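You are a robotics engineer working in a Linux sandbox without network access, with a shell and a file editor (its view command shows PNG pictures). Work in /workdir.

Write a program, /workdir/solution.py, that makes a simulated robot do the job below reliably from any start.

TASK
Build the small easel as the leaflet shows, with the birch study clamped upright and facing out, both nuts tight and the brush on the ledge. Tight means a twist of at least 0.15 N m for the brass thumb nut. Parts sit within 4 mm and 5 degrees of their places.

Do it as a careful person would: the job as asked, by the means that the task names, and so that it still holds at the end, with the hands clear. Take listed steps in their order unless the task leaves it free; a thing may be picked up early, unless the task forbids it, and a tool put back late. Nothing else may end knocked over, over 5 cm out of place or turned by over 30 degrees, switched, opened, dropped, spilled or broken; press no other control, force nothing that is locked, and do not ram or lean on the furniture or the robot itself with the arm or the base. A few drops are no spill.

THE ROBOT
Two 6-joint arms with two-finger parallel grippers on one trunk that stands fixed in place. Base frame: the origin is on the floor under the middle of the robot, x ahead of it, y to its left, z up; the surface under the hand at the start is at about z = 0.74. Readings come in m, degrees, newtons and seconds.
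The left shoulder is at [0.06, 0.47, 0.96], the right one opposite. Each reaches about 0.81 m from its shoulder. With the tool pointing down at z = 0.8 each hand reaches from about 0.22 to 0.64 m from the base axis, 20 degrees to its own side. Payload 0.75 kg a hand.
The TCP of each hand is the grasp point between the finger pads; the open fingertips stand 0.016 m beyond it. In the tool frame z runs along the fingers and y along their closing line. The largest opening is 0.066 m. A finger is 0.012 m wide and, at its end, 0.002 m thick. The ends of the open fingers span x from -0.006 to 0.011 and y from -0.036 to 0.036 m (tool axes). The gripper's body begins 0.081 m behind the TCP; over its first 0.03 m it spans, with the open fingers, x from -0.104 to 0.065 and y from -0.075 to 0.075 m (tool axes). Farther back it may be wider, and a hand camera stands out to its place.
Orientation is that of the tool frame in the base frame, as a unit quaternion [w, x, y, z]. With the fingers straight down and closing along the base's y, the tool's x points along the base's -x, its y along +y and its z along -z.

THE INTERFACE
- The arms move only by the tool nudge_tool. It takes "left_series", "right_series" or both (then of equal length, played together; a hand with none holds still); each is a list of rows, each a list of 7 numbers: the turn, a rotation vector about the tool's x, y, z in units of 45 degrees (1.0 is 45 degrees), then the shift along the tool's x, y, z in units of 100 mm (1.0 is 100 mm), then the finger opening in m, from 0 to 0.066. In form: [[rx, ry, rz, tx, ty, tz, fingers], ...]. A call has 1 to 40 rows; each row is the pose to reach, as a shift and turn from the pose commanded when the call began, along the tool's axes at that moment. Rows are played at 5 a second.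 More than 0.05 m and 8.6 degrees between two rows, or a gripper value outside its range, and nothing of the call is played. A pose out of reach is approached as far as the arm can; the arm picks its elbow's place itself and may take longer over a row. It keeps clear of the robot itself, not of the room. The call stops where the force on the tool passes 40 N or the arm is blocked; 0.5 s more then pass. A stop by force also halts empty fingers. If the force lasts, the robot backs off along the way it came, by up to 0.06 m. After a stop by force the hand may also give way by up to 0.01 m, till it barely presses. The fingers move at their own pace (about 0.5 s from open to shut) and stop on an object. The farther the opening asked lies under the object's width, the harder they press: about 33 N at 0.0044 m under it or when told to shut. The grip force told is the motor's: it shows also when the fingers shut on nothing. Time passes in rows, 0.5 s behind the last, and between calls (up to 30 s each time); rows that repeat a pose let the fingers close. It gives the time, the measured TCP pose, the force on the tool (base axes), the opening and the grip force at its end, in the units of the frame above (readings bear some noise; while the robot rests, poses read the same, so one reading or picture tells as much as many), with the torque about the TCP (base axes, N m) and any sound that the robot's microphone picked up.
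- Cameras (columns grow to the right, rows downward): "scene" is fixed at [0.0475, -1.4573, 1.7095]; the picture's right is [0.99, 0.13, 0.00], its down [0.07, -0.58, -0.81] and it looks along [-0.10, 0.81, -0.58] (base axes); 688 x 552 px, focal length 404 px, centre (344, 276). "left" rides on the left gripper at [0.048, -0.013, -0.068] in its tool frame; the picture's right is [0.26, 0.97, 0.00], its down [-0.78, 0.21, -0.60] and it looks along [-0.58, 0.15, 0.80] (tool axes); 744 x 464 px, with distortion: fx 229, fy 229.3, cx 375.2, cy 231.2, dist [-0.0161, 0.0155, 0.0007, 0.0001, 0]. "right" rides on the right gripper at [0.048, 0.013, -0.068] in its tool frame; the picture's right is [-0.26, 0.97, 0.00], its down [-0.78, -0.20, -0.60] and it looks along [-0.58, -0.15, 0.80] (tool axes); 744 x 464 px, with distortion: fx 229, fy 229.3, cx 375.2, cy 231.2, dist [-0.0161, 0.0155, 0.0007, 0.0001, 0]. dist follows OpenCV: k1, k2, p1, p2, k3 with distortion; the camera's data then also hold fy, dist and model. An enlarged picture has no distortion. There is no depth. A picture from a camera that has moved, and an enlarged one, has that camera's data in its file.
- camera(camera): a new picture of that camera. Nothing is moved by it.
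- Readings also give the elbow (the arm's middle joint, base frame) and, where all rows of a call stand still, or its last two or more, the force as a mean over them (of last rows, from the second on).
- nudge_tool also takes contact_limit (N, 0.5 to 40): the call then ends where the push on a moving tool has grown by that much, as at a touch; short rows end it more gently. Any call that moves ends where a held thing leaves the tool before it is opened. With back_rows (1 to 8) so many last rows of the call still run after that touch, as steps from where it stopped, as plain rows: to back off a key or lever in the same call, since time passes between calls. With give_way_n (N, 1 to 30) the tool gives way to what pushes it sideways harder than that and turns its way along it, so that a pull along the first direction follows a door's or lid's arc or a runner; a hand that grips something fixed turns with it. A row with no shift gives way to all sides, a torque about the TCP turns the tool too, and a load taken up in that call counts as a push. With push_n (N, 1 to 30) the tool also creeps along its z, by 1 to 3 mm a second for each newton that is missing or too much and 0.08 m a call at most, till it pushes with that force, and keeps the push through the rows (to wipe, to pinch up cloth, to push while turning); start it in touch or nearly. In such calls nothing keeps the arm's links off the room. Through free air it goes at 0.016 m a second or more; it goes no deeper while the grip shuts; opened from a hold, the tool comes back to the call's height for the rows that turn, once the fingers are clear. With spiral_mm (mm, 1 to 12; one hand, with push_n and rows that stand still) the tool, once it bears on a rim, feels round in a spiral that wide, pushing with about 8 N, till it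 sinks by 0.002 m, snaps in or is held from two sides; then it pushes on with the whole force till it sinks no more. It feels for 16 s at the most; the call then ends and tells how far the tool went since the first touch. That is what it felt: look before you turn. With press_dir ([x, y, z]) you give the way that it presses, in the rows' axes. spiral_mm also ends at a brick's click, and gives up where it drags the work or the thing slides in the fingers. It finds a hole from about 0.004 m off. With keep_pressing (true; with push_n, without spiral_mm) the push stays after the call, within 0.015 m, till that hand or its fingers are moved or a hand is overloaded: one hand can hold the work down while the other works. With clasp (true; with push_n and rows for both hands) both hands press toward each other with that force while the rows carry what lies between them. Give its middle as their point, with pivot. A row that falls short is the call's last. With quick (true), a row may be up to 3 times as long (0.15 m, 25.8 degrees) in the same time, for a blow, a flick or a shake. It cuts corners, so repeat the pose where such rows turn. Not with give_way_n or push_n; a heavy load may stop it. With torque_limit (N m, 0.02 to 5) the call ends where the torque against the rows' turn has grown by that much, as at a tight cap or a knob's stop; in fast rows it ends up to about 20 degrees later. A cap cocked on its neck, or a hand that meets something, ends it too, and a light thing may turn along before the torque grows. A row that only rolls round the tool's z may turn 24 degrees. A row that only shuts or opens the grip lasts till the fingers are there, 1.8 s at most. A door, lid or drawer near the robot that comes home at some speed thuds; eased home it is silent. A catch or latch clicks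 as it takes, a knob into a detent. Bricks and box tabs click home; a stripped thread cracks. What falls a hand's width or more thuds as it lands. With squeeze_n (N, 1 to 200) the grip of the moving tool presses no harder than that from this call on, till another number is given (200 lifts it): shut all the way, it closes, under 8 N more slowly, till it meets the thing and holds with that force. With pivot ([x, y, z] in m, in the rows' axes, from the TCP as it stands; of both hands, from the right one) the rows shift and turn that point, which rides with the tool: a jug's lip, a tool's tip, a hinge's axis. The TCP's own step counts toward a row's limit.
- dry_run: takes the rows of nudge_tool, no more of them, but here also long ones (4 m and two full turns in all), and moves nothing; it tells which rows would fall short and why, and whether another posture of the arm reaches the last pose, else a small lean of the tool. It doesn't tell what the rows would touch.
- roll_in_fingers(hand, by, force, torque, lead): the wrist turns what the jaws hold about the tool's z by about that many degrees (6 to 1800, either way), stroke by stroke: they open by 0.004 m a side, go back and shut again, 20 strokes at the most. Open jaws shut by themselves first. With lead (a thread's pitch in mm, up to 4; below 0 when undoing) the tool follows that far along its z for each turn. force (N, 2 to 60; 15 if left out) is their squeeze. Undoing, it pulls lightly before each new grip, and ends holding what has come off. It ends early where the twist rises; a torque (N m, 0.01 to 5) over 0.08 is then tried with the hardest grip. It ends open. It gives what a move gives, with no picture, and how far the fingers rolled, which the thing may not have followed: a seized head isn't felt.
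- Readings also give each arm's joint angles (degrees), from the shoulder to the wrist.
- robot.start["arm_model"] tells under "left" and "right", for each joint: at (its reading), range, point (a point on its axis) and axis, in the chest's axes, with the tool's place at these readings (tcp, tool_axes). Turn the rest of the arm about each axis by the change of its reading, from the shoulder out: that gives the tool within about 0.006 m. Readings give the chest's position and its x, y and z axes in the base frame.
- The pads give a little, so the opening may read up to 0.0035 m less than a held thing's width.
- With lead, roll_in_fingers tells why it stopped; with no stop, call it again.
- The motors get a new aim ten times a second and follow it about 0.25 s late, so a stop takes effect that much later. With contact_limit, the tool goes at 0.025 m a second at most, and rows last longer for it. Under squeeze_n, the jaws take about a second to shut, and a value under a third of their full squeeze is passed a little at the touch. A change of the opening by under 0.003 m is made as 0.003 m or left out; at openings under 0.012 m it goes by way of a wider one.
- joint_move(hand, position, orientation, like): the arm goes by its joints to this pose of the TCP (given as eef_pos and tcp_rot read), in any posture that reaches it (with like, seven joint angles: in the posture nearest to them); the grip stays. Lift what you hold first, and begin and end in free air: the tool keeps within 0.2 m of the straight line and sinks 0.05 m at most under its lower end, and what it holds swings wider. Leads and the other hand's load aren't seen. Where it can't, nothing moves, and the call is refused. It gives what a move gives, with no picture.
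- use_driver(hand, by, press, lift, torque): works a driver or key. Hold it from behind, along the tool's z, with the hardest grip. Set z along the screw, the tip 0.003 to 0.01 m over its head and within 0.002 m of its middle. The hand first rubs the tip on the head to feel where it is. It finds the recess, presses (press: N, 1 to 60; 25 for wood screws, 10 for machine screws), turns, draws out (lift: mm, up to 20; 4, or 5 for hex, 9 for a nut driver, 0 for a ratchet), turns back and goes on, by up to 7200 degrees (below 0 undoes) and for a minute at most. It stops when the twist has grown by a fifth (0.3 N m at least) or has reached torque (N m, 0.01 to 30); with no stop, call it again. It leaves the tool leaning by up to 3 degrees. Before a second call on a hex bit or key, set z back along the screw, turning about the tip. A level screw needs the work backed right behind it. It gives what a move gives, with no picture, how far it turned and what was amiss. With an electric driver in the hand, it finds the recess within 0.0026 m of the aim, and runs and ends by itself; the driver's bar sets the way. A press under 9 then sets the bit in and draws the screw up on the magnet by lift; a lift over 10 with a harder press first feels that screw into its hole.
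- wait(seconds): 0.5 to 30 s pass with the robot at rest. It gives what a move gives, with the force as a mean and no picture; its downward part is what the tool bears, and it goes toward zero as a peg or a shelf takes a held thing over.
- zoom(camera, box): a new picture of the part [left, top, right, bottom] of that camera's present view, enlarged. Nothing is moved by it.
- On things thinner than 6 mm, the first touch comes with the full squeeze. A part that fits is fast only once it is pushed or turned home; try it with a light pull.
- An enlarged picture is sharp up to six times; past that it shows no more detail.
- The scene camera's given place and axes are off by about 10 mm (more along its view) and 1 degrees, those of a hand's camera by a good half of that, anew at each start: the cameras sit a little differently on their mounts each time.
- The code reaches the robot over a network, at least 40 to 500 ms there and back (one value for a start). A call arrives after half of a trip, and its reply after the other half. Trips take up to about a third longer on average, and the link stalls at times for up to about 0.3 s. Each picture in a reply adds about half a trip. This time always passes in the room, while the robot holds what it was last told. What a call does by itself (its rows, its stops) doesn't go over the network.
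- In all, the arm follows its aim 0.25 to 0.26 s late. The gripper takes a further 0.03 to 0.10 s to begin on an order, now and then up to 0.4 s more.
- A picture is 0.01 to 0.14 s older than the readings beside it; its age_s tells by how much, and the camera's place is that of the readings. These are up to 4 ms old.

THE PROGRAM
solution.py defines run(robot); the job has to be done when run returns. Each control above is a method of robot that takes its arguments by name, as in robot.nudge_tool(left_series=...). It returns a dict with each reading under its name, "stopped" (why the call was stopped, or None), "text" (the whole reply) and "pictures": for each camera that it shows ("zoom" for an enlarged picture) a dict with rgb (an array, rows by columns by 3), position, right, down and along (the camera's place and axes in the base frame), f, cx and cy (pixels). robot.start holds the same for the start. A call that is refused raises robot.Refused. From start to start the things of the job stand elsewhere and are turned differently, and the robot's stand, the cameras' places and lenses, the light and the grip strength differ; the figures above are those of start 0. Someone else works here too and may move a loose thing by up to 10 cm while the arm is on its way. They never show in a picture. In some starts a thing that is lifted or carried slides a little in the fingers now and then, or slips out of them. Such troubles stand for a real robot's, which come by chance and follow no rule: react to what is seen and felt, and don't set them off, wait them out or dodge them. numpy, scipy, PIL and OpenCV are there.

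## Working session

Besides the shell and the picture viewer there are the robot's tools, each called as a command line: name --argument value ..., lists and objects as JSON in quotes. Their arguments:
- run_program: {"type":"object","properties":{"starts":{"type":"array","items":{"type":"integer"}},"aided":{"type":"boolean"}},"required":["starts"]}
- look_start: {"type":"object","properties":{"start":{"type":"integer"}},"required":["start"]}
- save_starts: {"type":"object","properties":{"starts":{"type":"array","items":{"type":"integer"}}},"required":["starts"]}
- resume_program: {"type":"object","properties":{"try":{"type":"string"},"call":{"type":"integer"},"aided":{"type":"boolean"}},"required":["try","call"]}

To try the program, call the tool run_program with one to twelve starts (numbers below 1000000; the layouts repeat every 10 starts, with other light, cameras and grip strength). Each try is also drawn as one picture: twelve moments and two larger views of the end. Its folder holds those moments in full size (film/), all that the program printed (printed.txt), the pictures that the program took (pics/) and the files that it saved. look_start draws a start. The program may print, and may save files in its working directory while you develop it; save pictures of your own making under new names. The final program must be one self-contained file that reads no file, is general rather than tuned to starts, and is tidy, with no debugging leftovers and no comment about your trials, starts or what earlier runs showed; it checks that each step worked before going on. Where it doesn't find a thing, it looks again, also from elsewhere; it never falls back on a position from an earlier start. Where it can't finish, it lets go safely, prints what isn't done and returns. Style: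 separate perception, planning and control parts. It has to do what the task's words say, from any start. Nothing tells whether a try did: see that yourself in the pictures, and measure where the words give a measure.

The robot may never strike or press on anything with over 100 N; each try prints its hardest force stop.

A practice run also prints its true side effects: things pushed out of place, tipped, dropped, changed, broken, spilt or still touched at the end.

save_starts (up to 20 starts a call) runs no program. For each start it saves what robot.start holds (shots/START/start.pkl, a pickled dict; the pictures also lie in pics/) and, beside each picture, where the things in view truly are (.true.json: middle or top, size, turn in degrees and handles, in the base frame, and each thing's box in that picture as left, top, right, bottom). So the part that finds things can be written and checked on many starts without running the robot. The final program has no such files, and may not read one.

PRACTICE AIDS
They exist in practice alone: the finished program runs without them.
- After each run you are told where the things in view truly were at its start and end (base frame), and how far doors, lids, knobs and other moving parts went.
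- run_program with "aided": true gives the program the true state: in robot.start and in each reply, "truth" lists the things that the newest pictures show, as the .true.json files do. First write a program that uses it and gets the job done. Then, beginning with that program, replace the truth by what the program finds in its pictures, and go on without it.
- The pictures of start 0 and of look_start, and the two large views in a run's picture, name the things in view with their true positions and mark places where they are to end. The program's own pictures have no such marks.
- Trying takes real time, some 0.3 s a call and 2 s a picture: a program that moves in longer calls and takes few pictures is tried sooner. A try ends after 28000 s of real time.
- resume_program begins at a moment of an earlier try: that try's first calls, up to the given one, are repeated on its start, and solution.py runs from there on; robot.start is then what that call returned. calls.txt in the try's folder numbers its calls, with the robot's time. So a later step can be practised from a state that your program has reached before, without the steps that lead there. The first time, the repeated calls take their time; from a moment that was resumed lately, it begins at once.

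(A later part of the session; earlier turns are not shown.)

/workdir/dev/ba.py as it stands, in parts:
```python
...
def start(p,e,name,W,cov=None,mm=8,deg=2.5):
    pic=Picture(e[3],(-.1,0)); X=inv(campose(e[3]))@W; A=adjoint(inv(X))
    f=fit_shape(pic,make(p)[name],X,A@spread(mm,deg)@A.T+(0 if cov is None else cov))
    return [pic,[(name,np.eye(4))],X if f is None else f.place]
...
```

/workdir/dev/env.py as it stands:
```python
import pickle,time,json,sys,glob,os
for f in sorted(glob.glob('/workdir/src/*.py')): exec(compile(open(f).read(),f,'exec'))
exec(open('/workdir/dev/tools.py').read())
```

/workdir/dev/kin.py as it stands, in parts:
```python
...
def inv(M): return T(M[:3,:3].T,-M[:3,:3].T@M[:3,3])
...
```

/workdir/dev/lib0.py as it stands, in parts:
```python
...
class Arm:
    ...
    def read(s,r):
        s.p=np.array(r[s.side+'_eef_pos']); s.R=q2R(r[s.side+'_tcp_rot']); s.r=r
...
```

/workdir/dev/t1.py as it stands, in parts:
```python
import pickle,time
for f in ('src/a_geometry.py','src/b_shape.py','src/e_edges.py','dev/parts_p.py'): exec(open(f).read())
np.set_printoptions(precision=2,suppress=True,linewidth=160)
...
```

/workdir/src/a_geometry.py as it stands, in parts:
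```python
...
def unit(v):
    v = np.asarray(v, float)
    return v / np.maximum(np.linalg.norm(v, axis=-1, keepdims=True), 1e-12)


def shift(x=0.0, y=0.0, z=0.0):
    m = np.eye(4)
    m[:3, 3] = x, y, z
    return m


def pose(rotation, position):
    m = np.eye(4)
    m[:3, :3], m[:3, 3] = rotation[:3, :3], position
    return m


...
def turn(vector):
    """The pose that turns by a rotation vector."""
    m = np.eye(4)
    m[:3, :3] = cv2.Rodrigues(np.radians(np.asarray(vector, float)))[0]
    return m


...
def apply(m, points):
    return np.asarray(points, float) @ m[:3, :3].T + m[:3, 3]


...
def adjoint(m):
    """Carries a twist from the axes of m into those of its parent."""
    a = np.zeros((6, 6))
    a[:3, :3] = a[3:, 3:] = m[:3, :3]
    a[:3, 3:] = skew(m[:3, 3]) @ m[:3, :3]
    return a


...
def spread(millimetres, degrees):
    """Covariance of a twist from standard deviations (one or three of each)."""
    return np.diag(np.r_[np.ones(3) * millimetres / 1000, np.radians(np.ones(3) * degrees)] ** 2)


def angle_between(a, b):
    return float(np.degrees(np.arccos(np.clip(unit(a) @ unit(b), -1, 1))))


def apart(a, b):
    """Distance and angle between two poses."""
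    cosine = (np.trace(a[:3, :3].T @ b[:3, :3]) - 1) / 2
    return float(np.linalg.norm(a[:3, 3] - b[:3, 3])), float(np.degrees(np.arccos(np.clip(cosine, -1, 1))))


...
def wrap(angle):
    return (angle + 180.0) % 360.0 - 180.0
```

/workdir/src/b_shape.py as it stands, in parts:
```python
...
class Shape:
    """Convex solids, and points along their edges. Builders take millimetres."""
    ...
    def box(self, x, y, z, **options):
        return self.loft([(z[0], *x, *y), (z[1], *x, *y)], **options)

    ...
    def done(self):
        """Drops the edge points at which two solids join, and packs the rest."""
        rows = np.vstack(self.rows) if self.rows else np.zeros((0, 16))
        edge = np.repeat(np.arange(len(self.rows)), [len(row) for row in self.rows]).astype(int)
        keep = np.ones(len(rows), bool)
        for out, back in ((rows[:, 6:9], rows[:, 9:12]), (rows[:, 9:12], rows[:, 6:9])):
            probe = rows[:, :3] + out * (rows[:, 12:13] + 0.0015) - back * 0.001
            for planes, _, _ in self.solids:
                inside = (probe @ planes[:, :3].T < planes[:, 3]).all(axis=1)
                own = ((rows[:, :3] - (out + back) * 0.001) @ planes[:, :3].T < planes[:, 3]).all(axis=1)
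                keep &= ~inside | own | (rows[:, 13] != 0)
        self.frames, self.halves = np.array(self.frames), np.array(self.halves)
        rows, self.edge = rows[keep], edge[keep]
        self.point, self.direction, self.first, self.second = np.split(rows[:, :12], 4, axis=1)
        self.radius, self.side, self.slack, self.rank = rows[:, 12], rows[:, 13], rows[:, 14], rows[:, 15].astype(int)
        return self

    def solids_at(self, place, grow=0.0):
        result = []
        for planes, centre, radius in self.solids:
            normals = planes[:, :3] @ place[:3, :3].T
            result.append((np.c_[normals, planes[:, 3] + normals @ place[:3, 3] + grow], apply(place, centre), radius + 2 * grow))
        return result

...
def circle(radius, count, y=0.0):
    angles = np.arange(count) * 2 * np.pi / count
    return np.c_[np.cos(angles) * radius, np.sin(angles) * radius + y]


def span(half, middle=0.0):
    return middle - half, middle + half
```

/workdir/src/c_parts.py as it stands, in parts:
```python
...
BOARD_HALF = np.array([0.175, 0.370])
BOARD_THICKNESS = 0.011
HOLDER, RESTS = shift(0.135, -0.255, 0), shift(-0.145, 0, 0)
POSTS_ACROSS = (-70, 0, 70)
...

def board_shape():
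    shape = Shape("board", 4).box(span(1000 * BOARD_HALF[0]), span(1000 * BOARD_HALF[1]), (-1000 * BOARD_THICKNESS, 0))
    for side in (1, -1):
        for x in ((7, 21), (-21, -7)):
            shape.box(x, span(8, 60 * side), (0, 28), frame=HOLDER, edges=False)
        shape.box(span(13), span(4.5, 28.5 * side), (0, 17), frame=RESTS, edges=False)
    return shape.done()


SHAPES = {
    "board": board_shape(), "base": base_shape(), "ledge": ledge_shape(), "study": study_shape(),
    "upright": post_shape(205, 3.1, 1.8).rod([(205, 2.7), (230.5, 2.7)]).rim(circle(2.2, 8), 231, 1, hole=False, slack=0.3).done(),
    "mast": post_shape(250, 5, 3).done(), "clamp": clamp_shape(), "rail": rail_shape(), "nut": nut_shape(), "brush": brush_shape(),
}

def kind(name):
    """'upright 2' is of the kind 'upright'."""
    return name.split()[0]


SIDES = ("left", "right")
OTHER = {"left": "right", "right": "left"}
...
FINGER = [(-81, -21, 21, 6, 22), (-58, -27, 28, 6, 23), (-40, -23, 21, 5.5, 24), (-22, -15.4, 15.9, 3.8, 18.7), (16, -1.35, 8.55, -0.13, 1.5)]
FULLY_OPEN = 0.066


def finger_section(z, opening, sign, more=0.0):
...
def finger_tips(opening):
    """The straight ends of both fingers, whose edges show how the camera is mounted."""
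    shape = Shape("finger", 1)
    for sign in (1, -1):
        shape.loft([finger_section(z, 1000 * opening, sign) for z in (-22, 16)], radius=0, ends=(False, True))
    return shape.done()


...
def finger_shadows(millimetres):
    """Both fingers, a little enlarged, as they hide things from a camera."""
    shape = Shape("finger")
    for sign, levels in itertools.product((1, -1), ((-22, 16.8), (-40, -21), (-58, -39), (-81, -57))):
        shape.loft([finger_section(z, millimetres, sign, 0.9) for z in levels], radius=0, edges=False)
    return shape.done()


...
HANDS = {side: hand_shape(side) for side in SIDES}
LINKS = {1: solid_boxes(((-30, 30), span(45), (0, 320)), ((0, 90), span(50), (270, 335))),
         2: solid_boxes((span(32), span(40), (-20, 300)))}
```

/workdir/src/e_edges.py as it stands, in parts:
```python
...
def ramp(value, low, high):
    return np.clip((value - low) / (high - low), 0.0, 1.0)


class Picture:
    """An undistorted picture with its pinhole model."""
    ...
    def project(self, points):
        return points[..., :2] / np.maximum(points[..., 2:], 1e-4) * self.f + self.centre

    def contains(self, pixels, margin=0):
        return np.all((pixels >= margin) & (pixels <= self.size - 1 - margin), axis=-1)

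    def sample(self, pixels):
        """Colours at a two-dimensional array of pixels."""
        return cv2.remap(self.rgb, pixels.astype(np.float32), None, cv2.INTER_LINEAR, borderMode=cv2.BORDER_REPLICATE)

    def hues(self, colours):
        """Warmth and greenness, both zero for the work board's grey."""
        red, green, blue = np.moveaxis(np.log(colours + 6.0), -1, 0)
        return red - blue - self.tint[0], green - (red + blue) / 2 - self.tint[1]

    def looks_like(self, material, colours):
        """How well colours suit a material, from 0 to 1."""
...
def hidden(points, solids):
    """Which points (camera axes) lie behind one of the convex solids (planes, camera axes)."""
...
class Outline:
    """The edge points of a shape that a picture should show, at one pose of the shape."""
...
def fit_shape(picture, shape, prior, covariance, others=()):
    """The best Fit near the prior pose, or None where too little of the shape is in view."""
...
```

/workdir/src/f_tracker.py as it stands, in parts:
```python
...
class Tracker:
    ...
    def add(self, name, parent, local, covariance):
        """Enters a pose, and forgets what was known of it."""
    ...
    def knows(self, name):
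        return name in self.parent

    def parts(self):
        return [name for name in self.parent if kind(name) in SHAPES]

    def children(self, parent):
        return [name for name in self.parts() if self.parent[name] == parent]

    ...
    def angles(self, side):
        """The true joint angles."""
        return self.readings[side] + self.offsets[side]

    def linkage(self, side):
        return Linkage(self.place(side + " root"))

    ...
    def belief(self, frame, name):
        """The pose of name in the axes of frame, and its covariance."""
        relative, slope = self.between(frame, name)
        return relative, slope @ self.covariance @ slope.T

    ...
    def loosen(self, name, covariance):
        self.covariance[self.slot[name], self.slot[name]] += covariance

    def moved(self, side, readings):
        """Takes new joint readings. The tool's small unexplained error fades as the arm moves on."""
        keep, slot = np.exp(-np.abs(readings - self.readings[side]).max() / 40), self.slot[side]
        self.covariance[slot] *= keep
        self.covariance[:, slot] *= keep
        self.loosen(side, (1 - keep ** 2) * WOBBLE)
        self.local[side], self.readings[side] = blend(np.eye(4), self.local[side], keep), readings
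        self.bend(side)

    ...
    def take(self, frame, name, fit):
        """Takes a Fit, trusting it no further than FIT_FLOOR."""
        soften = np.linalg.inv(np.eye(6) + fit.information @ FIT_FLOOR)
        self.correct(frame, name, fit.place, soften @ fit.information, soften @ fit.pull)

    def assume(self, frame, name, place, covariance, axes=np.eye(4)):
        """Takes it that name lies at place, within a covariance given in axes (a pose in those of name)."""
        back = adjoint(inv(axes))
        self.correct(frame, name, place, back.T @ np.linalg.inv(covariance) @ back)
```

```bash
cd /workdir && python - <<'E'
s=open('src/f_tracker.py').read()
s=s.replace("np.exp(-np.abs(readings - self.readings[side]).max() / 40)","np.exp(-np.sqrt(np.abs(readings - self.readings[side]).max() / 25))")
open('src/f_tracker.py','w').write(s)

s=open('src/b_shape.py').read()
s=s.replace('''        self.frames, self.halves = np.array(self.frames), np.array(self.halves)
''','''        self.frames, self.halves = np.array(self.frames), np.array(self.halves)
        signs = np.array(list(itertools.product((-1, 1), repeat=3)))
        self.corners = np.array([apply(frame, signs * half) for frame, half in zip(self.frames, self.halves)])
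        low, high = self.corners.min(axis=(0, 1)), self.corners.max(axis=(0, 1))
        self.centre, self.size = (low + high) / 2, high - low
''')
s=s.replace('''    def solids_at(''','''    def spread(self, millimetres, degrees, axes=np.eye(4)):
        """Covariance of a twist that is given about the shape's centre, in the axes of a rotation."""
        carry = adjoint(pose(axes, self.centre))
        return carry @ spread(millimetres, degrees) @ carry.T

    def solids_at(''')
open('src/b_shape.py','w').write(s)

s=open('src/c_parts.py').read()
s=s.replace('''def kind(name):
    """'upright 2' is of the kind 'upright'."""
    return name.split()[0]
''','''LOOSE_PARTS = ("ledge", "mast", "upright 1", "upright 2", "rail", "clamp", "brush", "nut 1", "nut 2")
WAYS_TO_LIE = {
    "base": [np.eye(4)], "brush": [np.eye(4)], "rail": [np.eye(4), ry(90)], "nut": [np.eye(4), rx(180), rx(90)],
    "upright": [ry(90), ry(90) @ rz(90)], "mast": [ry(90), ry(90) @ rz(90)], "study": [np.eye(4), ry(90), ry(-90)],
    "ledge": [np.eye(4), rx(180), ry(90), ry(-90)], "clamp": [np.eye(4), rx(180), rx(90), ry(90)],
}


def kind(name):
    """'upright 2' is of the kind 'upright'."""
    return name.split()[0]


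def shape_of(name):
    return SHAPES[kind(name)]


def laid(name, rotation, x=0.0, y=0.0):
    """The pose of a part that lies on the board, turned so and with its middle at x, y."""
    corners = shape_of(name).corners @ rotation[:3, :3].T
    middle = rotation[:3, :3] @ shape_of(name).centre
    return pose(rotation, (x - middle[0], y - middle[1], BOARD_TOP - corners[..., 2].min()))


def middle_of(name, place):
    return apply(place, shape_of(name).centre)
''').replace("BOARD_THICKNESS = 0.011\n","TABLE_TOP, BOARD_THICKNESS = 0.740, 0.011\nBOARD_TOP = TABLE_TOP + BOARD_THICKNESS\n")
open('src/c_parts.py','w').write(s)
E
cat > src/g_finder.py <<'E'
# ============================================================================
# PERCEPTION 3: searching a picture for a part that lies about
# ============================================================================

CELL = 0.0025
SEARCH_CORNER, SEARCH_CELLS = np.array([0.2, -0.65]), (260, 500)


def silhouette(picture, shape, place, grow=0):
    """The pixels that a shape covers at a pose in the camera's axes."""
    mask = np.zeros(picture.rgb.shape[:2], np.uint8)
    for corners in apply(place, shape.corners):
        if corners[:, 2].min() > 0.004:
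            hull = cv2.convexHull(np.clip(picture.project(corners), -5000, 5000).astype(np.int32))
            cv2.fillConvexPoly(mask, hull, 1)
    return cv2.dilate(mask, np.ones((2 * grow + 1,) * 2, np.uint8)).astype(bool)


def evidence_of(picture, name, explained):
    """How far each pixel speaks for the part's colour. Hidden and explained pixels say little."""
    material = shape_of(name).material
    if material == "any":
        value = 1 - picture.looks_like("board", picture.rgb)
    else:
        value = picture.looks_like(material, picture.rgb)
    if material in ("wood", "brass"):
        warmth, greenness = picture.hues(picture.rgb)
        light = ramp(greenness / np.maximum(warmth, 0.1), -0.08, 0.06)
        value = value * (1 - 0.7 * light if name == "mast" else 0.3 + 0.7 * light)
    value = np.maximum(value, 0.3 * picture.looks_like("robot", picture.rgb))
    return np.where(explained, 0.15, value).astype(np.float32)


def from_above(picture, camera, image, height):
    """An image as it would lie on a level plane: rows run along y and columns along x."""
    to_camera = inv(camera) @ shift(*SEARCH_CORNER, height)
    lens = np.array([[picture.f, 0, picture.centre[0]], [0, picture.f, picture.centre[1]], [0, 0, 1]])
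    mapping = lens @ to_camera[:3, [0, 1, 3]] @ np.diag([CELL, CELL, 1])
    image = cv2.GaussianBlur(image, (0, 0), max(0.5, 0.4 * CELL * picture.f / abs(camera[2, 3] - height)))
    plane = cv2.warpPerspective(image, mapping, SEARCH_CELLS, flags=cv2.INTER_LINEAR | cv2.WARP_INVERSE_MAP, borderValue=0.3)
    columns, rows = np.meshgrid(*map(np.arange, SEARCH_CELLS))
    return np.where(mapping[2, 0] * columns + mapping[2, 1] * rows + mapping[2, 2] > 0.02, plane, 0.3).astype(np.float32)


def footprint(name, place):
    """A template that rewards the part's footprint and punishes a band round it."""
    shape, fine = shape_of(name), 3
    half = int(np.linalg.norm(shape.size) / 2 / CELL) + 6
    inside = np.zeros((fine * (2 * half + 1),) * 2, np.uint8)
    if kind(name) == "nut":
        cv2.circle(inside, (len(inside) // 2,) * 2, int(0.45 * shape.size[0] / CELL * fine), 1, -1)
    else:
        for corners in apply(place, shape.corners):
            cv2.fillConvexPoly(inside, cv2.convexHull(np.rint(corners[:, :2] / CELL * fine + len(inside) // 2).astype(np.int32)), 1)
    away = cv2.distanceTransform(1 - inside, cv2.DIST_L2, 3) * CELL / fine
    band = (away > 0.004) & (away < 0.011)
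    template = (inside / inside.sum() - 0.7 * band / band.sum()).astype(np.float32)
    return cv2.resize(template, (2 * half + 1,) * 2, interpolation=cv2.INTER_AREA) * fine ** 2


def candidates(picture, camera, name, explained, ways, zone):
    """Poses in the room at which the part may lie, the best first. zone marks the cells to be searched."""
    evidence, found = evidence_of(picture, name, explained), []
    count = 1 if kind(name) == "nut" else 4 * int(max(9, 90 * shape_of(name).size.max()))
    for way in ways:
        raised = 0.006 * (name == "brush")
        height = 2 * (middle_of(name, laid(name, way))[2] - BOARD_TOP)
        low, high = (from_above(picture, camera, evidence, BOARD_TOP + raised + share * height) for share in (0.2, 0.6))
        plane, peaks = np.minimum(low, high), []
        for yaw in np.arange(count) * 360 / count:
            score = cv2.filter2D(plane, -1, footprint(name, laid(name, rz(yaw) @ way)), borderType=cv2.BORDER_REPLICATE) * zone
            for _ in range(3):
                _, best, _, cell = cv2.minMaxLoc(score)
                peaks.append((best, yaw, SEARCH_CORNER + CELL * np.array(cell)))
                cv2.circle(score, cell, 10, 0, -1)
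        kept = []
        for best, yaw, spot in sorted(peaks, key=lambda peak: -peak[0]):
            if best > 0.42 and all(np.linalg.norm(spot - other) > 0.03 or abs(wrap(yaw - turned)) > 50 for _, turned, other in kept):
                kept.append((best, yaw, spot))
        found += [(best, shift(z=raised) @ laid(name, rz(yaw) @ way, *spot)) for best, yaw, spot in kept]
    return [place for _, place in sorted(found, key=lambda entry: -entry[0])]


def cells_over(board, margin):
    """The search cells on a board's pose and up to margin round it; all of them for None."""
    cells = np.stack(np.meshgrid(*map(np.arange, SEARCH_CELLS)), axis=-1) * CELL + SEARCH_CORNER
    if board is None:
        return np.ones(cells.shape[:2], np.float32)
    return np.all(np.abs((cells - board[:2, 3]) @ board[:2, :2]) < BOARD_HALF + margin, axis=-1).astype(np.float32)


def leaning_nuts(place):
    """A nut that rolled off the board's edge may lean any way."""
    middle = middle_of("nut", place)
    turns = [rz(yaw) @ ry(tilt) for tilt in (30, 55, 80, 105, 130) for yaw in range(0, 360, 30)] + [rx(180)]
    return [pose(rotation, middle - 0.003 * EZ) @ shift(*-SHAPES["nut"].centre) for rotation in turns]


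def flat_near(name, place):
    """The nearest pose in which the part lies flat on the board."""
    up = place[2, :3]
    axis = place[:3, np.abs(up).argmax()] * np.sign(up[np.abs(up).argmax()])
    level = turn(unit(np.cross(axis, EZ)) * angle_between(axis, EZ)) @ place
    return laid(name, level, *middle_of(name, place)[:2])


E
cat > src/h_eyes.py <<'E'
# ============================================================================
# PERCEPTION 4: looking through the hands' cameras
# ============================================================================

FAIR, GOOD = 0.5, 0.72


class Eyes:
    """Takes pictures, and brings what they show into the tracker."""

    def __init__(self, robot, tracker):
        self.robot, self.tracker = robot, tracker
        self.lens = {side: Picture(robot.start["pictures"][side]) for side in SIDES}
        self.tint = {side: np.zeros(2) for side in SIDES}

    def picture(self, side, points=None):
        """A picture that is enlarged on some points of the room, or the whole view."""
        lens = self.lens[side]
        middle, half = lens.size / 2, lens.size / 2
        if points is not None:
            seen = apply(inv(self.tracker.place(side + " camera")), np.reshape(points, (-1, 3)))
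            pixels = np.clip(lens.project(seen), 0, lens.size)
            low, high = pixels.min(axis=0) - 8, pixels.max(axis=0) + 8
            half = half * np.clip(((high - low) / lens.size).max(), 1 / 6, 1)
            middle = np.clip((low + high) / 2, half, lens.size - half)
        reply = self.robot.zoom(camera=side, box=[int(round(v)) for v in np.r_[middle - half, middle + half]])
        return Picture(reply["pictures"]["zoom"], self.tint[side])

    def bodies(self, side, without=()):
        """All that can hide a part from a camera: shapes and their poses in the camera's axes."""
        tracker, bodies = self.tracker, []
        for name in tracker.parts():
            if name not in without:
                bodies.append((shape_of(name), tracker.place(name)))
        for arm in SIDES:
            bodies.append((finger_shadows(round(1000 * tracker.opening[arm])), tracker.place(arm)))
        frames = tracker.linkage(OTHER[side]).frames(tracker.angles(OTHER[side]))
        bodies += [(HANDS[OTHER[side]], frames[6]), (LINKS[1], frames[1]), (LINKS[2], frames[2])]
        back = inv(tracker.place(side + " camera"))
        return [(shape, back @ place) for shape, place in bodies]

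    def shadows(self, side, name):
        return [solid for shape, place in self.bodies(side, (name,)) for solid in shape.solids_at(place, 0.0003)]

    def calibrate(self, side):
        """Learns how the camera is mounted from the ends of its own fingers."""
        tracker, camera = self.tracker, side + " camera"
        tips = finger_tips(tracker.opening[side])
        picture = self.picture(side, apply(tracker.place(side), tips.corners * [1.5, 1.25, 1]))
        fit = fit_shape(picture, tips, *tracker.belief(camera, side))
        if fit and fit.quality > GOOD:
            tracker.take(camera, side, fit)
            return True
        return False

    def balance(self, side, picture):
        """Takes the board's colour as grey from now on."""
        grid = np.stack(np.meshgrid(*(np.linspace(-0.9, 0.9, 30) * half for half in BOARD_HALF), [0]), axis=-1).reshape(-1, 3)
        points = apply(self.tracker.belief(side + " camera", "board")[0], grid)
        points = points[(points[:, 2] > 0.05) & picture.contains(picture.project(points), 2)]
        points = points[~hidden(points, self.shadows(side, "board"))]
        if len(points) > 100:
            self.tint[side] = picture.tint = picture.tint + np.median(picture.hues(picture.sample(picture.project(points)[None])[0]), axis=1)

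    def fit(self, side, picture, name, slack=np.zeros((6, 6))):
        prior, covariance = self.tracker.belief(side + " camera", name)
        return fit_shape(picture, shape_of(name), prior, covariance + slack, self.shadows(side, name))

    def slacks(self, name):
        """How far a part may have got from where it was: a little, and more."""
        shape, tracker = shape_of(name), self.tracker
        parent = tracker.parent[name]
        if parent in SIDES:
            tool = inv(tracker.local[name])
            carry = adjoint(tool @ shift(*PINCH))
            return [carry @ spread(*wide) @ carry.T for wide in (((1.2, 0.2, 1.2), (0.6, 2, 0.6)), ((5, 1, 5), (3, 9, 3)))]
        if parent == "base":
            return [shape.spread(0.3, 0.3), shape.spread(3, 3)]
        room = inv(tracker.place(name))
        if name in ("base", "board"):
            return [shape.spread((0.5, 0.5, 0), (0, 0, 0.2), room), shape.spread((7, 7, 0), (0, 0, 4), room)]
        return [shape.spread((1.5, 1.5, 0.1), (0.1, 0.1, 1), room), shape.spread((8, 8, 3), (5, 5, 8), room)]

    def measure(self, side, picture, name, disturbed=True):
        """Refines a part's pose. Gives the Fit, or None where too little of the part is in view."""
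        slacks = self.slacks(name) if disturbed else [np.zeros((6, 6))] + self.slacks(name)[1:]
        best, used = self.fit(side, picture, name, slacks[0]), slacks[0]
        if best is None or best.count < 12:
            return None
        if best.quality < (GOOD if disturbed else FAIR):
            wide = self.fit(side, picture, name, slacks[1])
            if wide and wide.quality > best.quality + 0.1 and wide.count > 0.6 * best.count:
                best, used = wide, slacks[1]
        if best.quality > FAIR:
            self.tracker.loosen(name, used)
            self.tracker.take(side + " camera", name, best)
        return best

    def look(self, side, names, points=None):
        """Measures the named parts in a new picture, and the base and the board where it shows them."""
        picture = self.picture(side, points)
        for name in ("base", "board"):
            if name not in names and self.tracker.knows(name):
                self.measure(side, picture, name, disturbed=False)
        return [self.measure(side, picture, name) for name in names]

    def whole(self, name, grow=0.008):
        """Points of the room that enclose a part."""
        shape = shape_of(name)
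        corners = shape.corners.reshape(-1, 3)
        return apply(self.tracker.place(name), corners + np.sign(corners - shape.centre) * grow)

    def rest(self, name):
        """Tells the tracker that a part lies flat, where it seems to and is well on the board."""
        tracker = self.tracker
        place = tracker.place(name)
        flat, middle = flat_near(name, place), middle_of(name, place)
        inside = name in ("base", "board") or np.all(np.abs(apply(inv(tracker.place("board")), middle)[:2]) < BOARD_HALF - 0.03)
        rise = abs(middle_of(name, flat)[2] - middle[2])
        if name != "brush" and inside and (name == "base" or apart(flat, place)[1] < 6 and rise < 0.005):
            axes = pose(inv(flat), shape_of(name).centre)
            tracker.assume("room", name, flat, spread((200, 200, 0.25), (0.12, 0.12, 200)), axes)

    def identify(self, side, name, guesses):
        """Enlarges the spot of some guesses (poses in the room) and enters the one that fits, if any does."""
        tracker, shape, camera = self.tracker, shape_of(name), side + " camera"
        reach = np.array(list(itertools.product((-0.012, 0.012), repeat=3)))
        picture = self.picture(side, apply(guesses[0], shape.corners).reshape(-1, 1, 3) + reach)
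        back, others = inv(tracker.place(camera)), self.shadows(side, name)
        doubt = shape.spread(8 if name == "base" else 3.5, 3 if shape.size.max() > 0.1 else 8)

        def best_of(places):
            fits = [fit_shape(picture, shape, back @ place, doubt, others) for place in places]
            whole = [fit for fit in fits if fit and fit.count > 0.45 * len(Outline(picture, shape, fit.place))
                     and picture.contains(picture.project(apply(fit.place, shape.corners))).mean() > 0.7]
            return max(whole, key=lambda fit: fit.quality, default=None)

        fit = best_of(guesses)
        if kind(name) == "nut" and not (fit and fit.quality > GOOD):
            fit = best_of(guesses + leaning_nuts(guesses[0]))
        if not (fit and fit.quality > FAIR):
            return False
        tracker.add(name, "room", tracker.place(camera) @ fit.place, shape.spread(40, 10))
        tracker.take(camera, name, fit)
        self.rest(name)
        return True

    def search(self, side, picture, name, thorough):
        """Looks for a part anywhere in a picture: lying in its usual way or, if thorough, in any."""
        tracker, ways = self.tracker, WAYS_TO_LIE[kind(name)]
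        explained = np.zeros(picture.rgb.shape[:2], bool)
        for shape, place in self.bodies(side, (name, "board")):
            explained |= silhouette(picture, shape, place, 2)
        board = tracker.place("board") if tracker.knows("board") else None
        if board is not None:
            explained |= silhouette(picture, FITTINGS, tracker.belief(side + " camera", "board")[0], 2)
        zone = cells_over(board, 0.05 if thorough or kind(name) == "nut" else 0.015)
        guesses = candidates(picture, tracker.place(side + " camera"), name, explained, ways if thorough else ways[:1], zone)
        for _ in range(3):
            if not guesses:
                break
            near = [np.linalg.norm(middle_of(name, guess)[:2] - middle_of(name, guesses[0])[:2]) < 0.03 for guess in guesses]
            if self.identify(side, name, list(itertools.compress(guesses, near))[:8]):
                return True
            guesses = [guess for guess, tried in zip(guesses, near) if not tried]
        return False

    def survey(self, side, wanted, thorough=False, points=None):
        """Measures all known parts in one picture and searches it for the wanted ones."""
        tracker, picture = self.tracker, self.picture(side, points)
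        if not tracker.knows("base"):
            if not self.search(side, picture, "base", False):
                return
            tracker.add("board", "room", tracker.place("base") @ BOARD_FROM_BASE, spread((12, 12, 0.05), (0.02, 0.02, 2)))
        self.balance(side, picture)
        for name in ["base", "board"] + [name for name in tracker.children("room") if name not in ("base", "board")]:
            self.measure(side, picture, name, disturbed=False)
        for name in wanted:
            if not tracker.knows(name):
                in_holder = name == "study" and self.identify(side, name, [tracker.place("board") @ HOLDER])
                if not in_holder and (thorough or name != "study"):
                    self.search(side, picture, name, thorough)


E
python - <<'E'
s=open('/workdir/src/c_parts.py').read()
a=s.index('def board_shape():'); b=s.index('SHAPES = {')
s=s[:a]+'''def with_fittings(shape):
    """Adds the study's holder and the brush's rests, which stand on the board."""
    for side in (1, -1):
        for x in ((7, 21), (-21, -7)):
            shape.box(x, span(8, 60 * side), (0, 28), frame=HOLDER, edges=False)
        shape.box(span(13), span(4.5, 28.5 * side), (0, 17), frame=RESTS, edges=False)
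    return shape.done()


def board_shape():
    return with_fittings(Shape("board", 4).box(*(span(1000 * half) for half in BOARD_HALF), (-1000 * BOARD_THICKNESS, 0)))


FITTINGS = with_fittings(Shape("wood"))
'''+s[b:]
s=s.replace("HOLDER, RESTS = shift(0.135, -0.255, 0), shift(-0.145, 0, 0)","BOARD_FROM_BASE, HOLDER, RESTS = shift(-0.017), shift(0.135, -0.255), shift(-0.145)")
s=s.replace("FULLY_OPEN = 0.066\n","FULLY_OPEN = 0.066\nPINCH = np.array([0.003, 0, 0.014])\n")
s=s.replace("}\n\n\nLOOSE_PARTS","}\nLOOSE_PARTS")
open('/workdir/src/c_parts.py','w').write(s)
E
python -c "exec(open('dev/env.py').read()); print({k:(s.size*1e3,s.centre*1e3) for k,s in SHAPES.items()})"
```

```text
{'board': (array([350., 740.,  39.]), array([0. , 0. , 8.5])), 'base': (array([184.6 , 238.  ,  42.91]), array([ 0.  ,  0.  , 24.46])), 'ledge': (array([ 57.9, 210. ,  20.5]), array([-13.85,   0.  ,  10.25])), 'study': (array([ 12., 180., 125.]), array([ 0. ,  0. , 62.5])), 'upright': (array([ 16. ,  18. , 230.5]), array([  0.  ,   0.  , 115.25])), 'mast': (array([ 16.,  18., 250.]), array([  0.,   0., 125.])), 'clamp': (array([56., 50., 25.]), array([-0. ,  0. ,  6.1])), 'rail': (array([ 30., 180.,  14.]), array([0., 0., 7.])), 'nut': (array([24.4, 24.4, 15.4]), array([0. , 0. , 7.7])), 'brush': (array([ 10.6, 167. ,  10.6]), array([ 0. ,  1.5, -0. ]))}
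```

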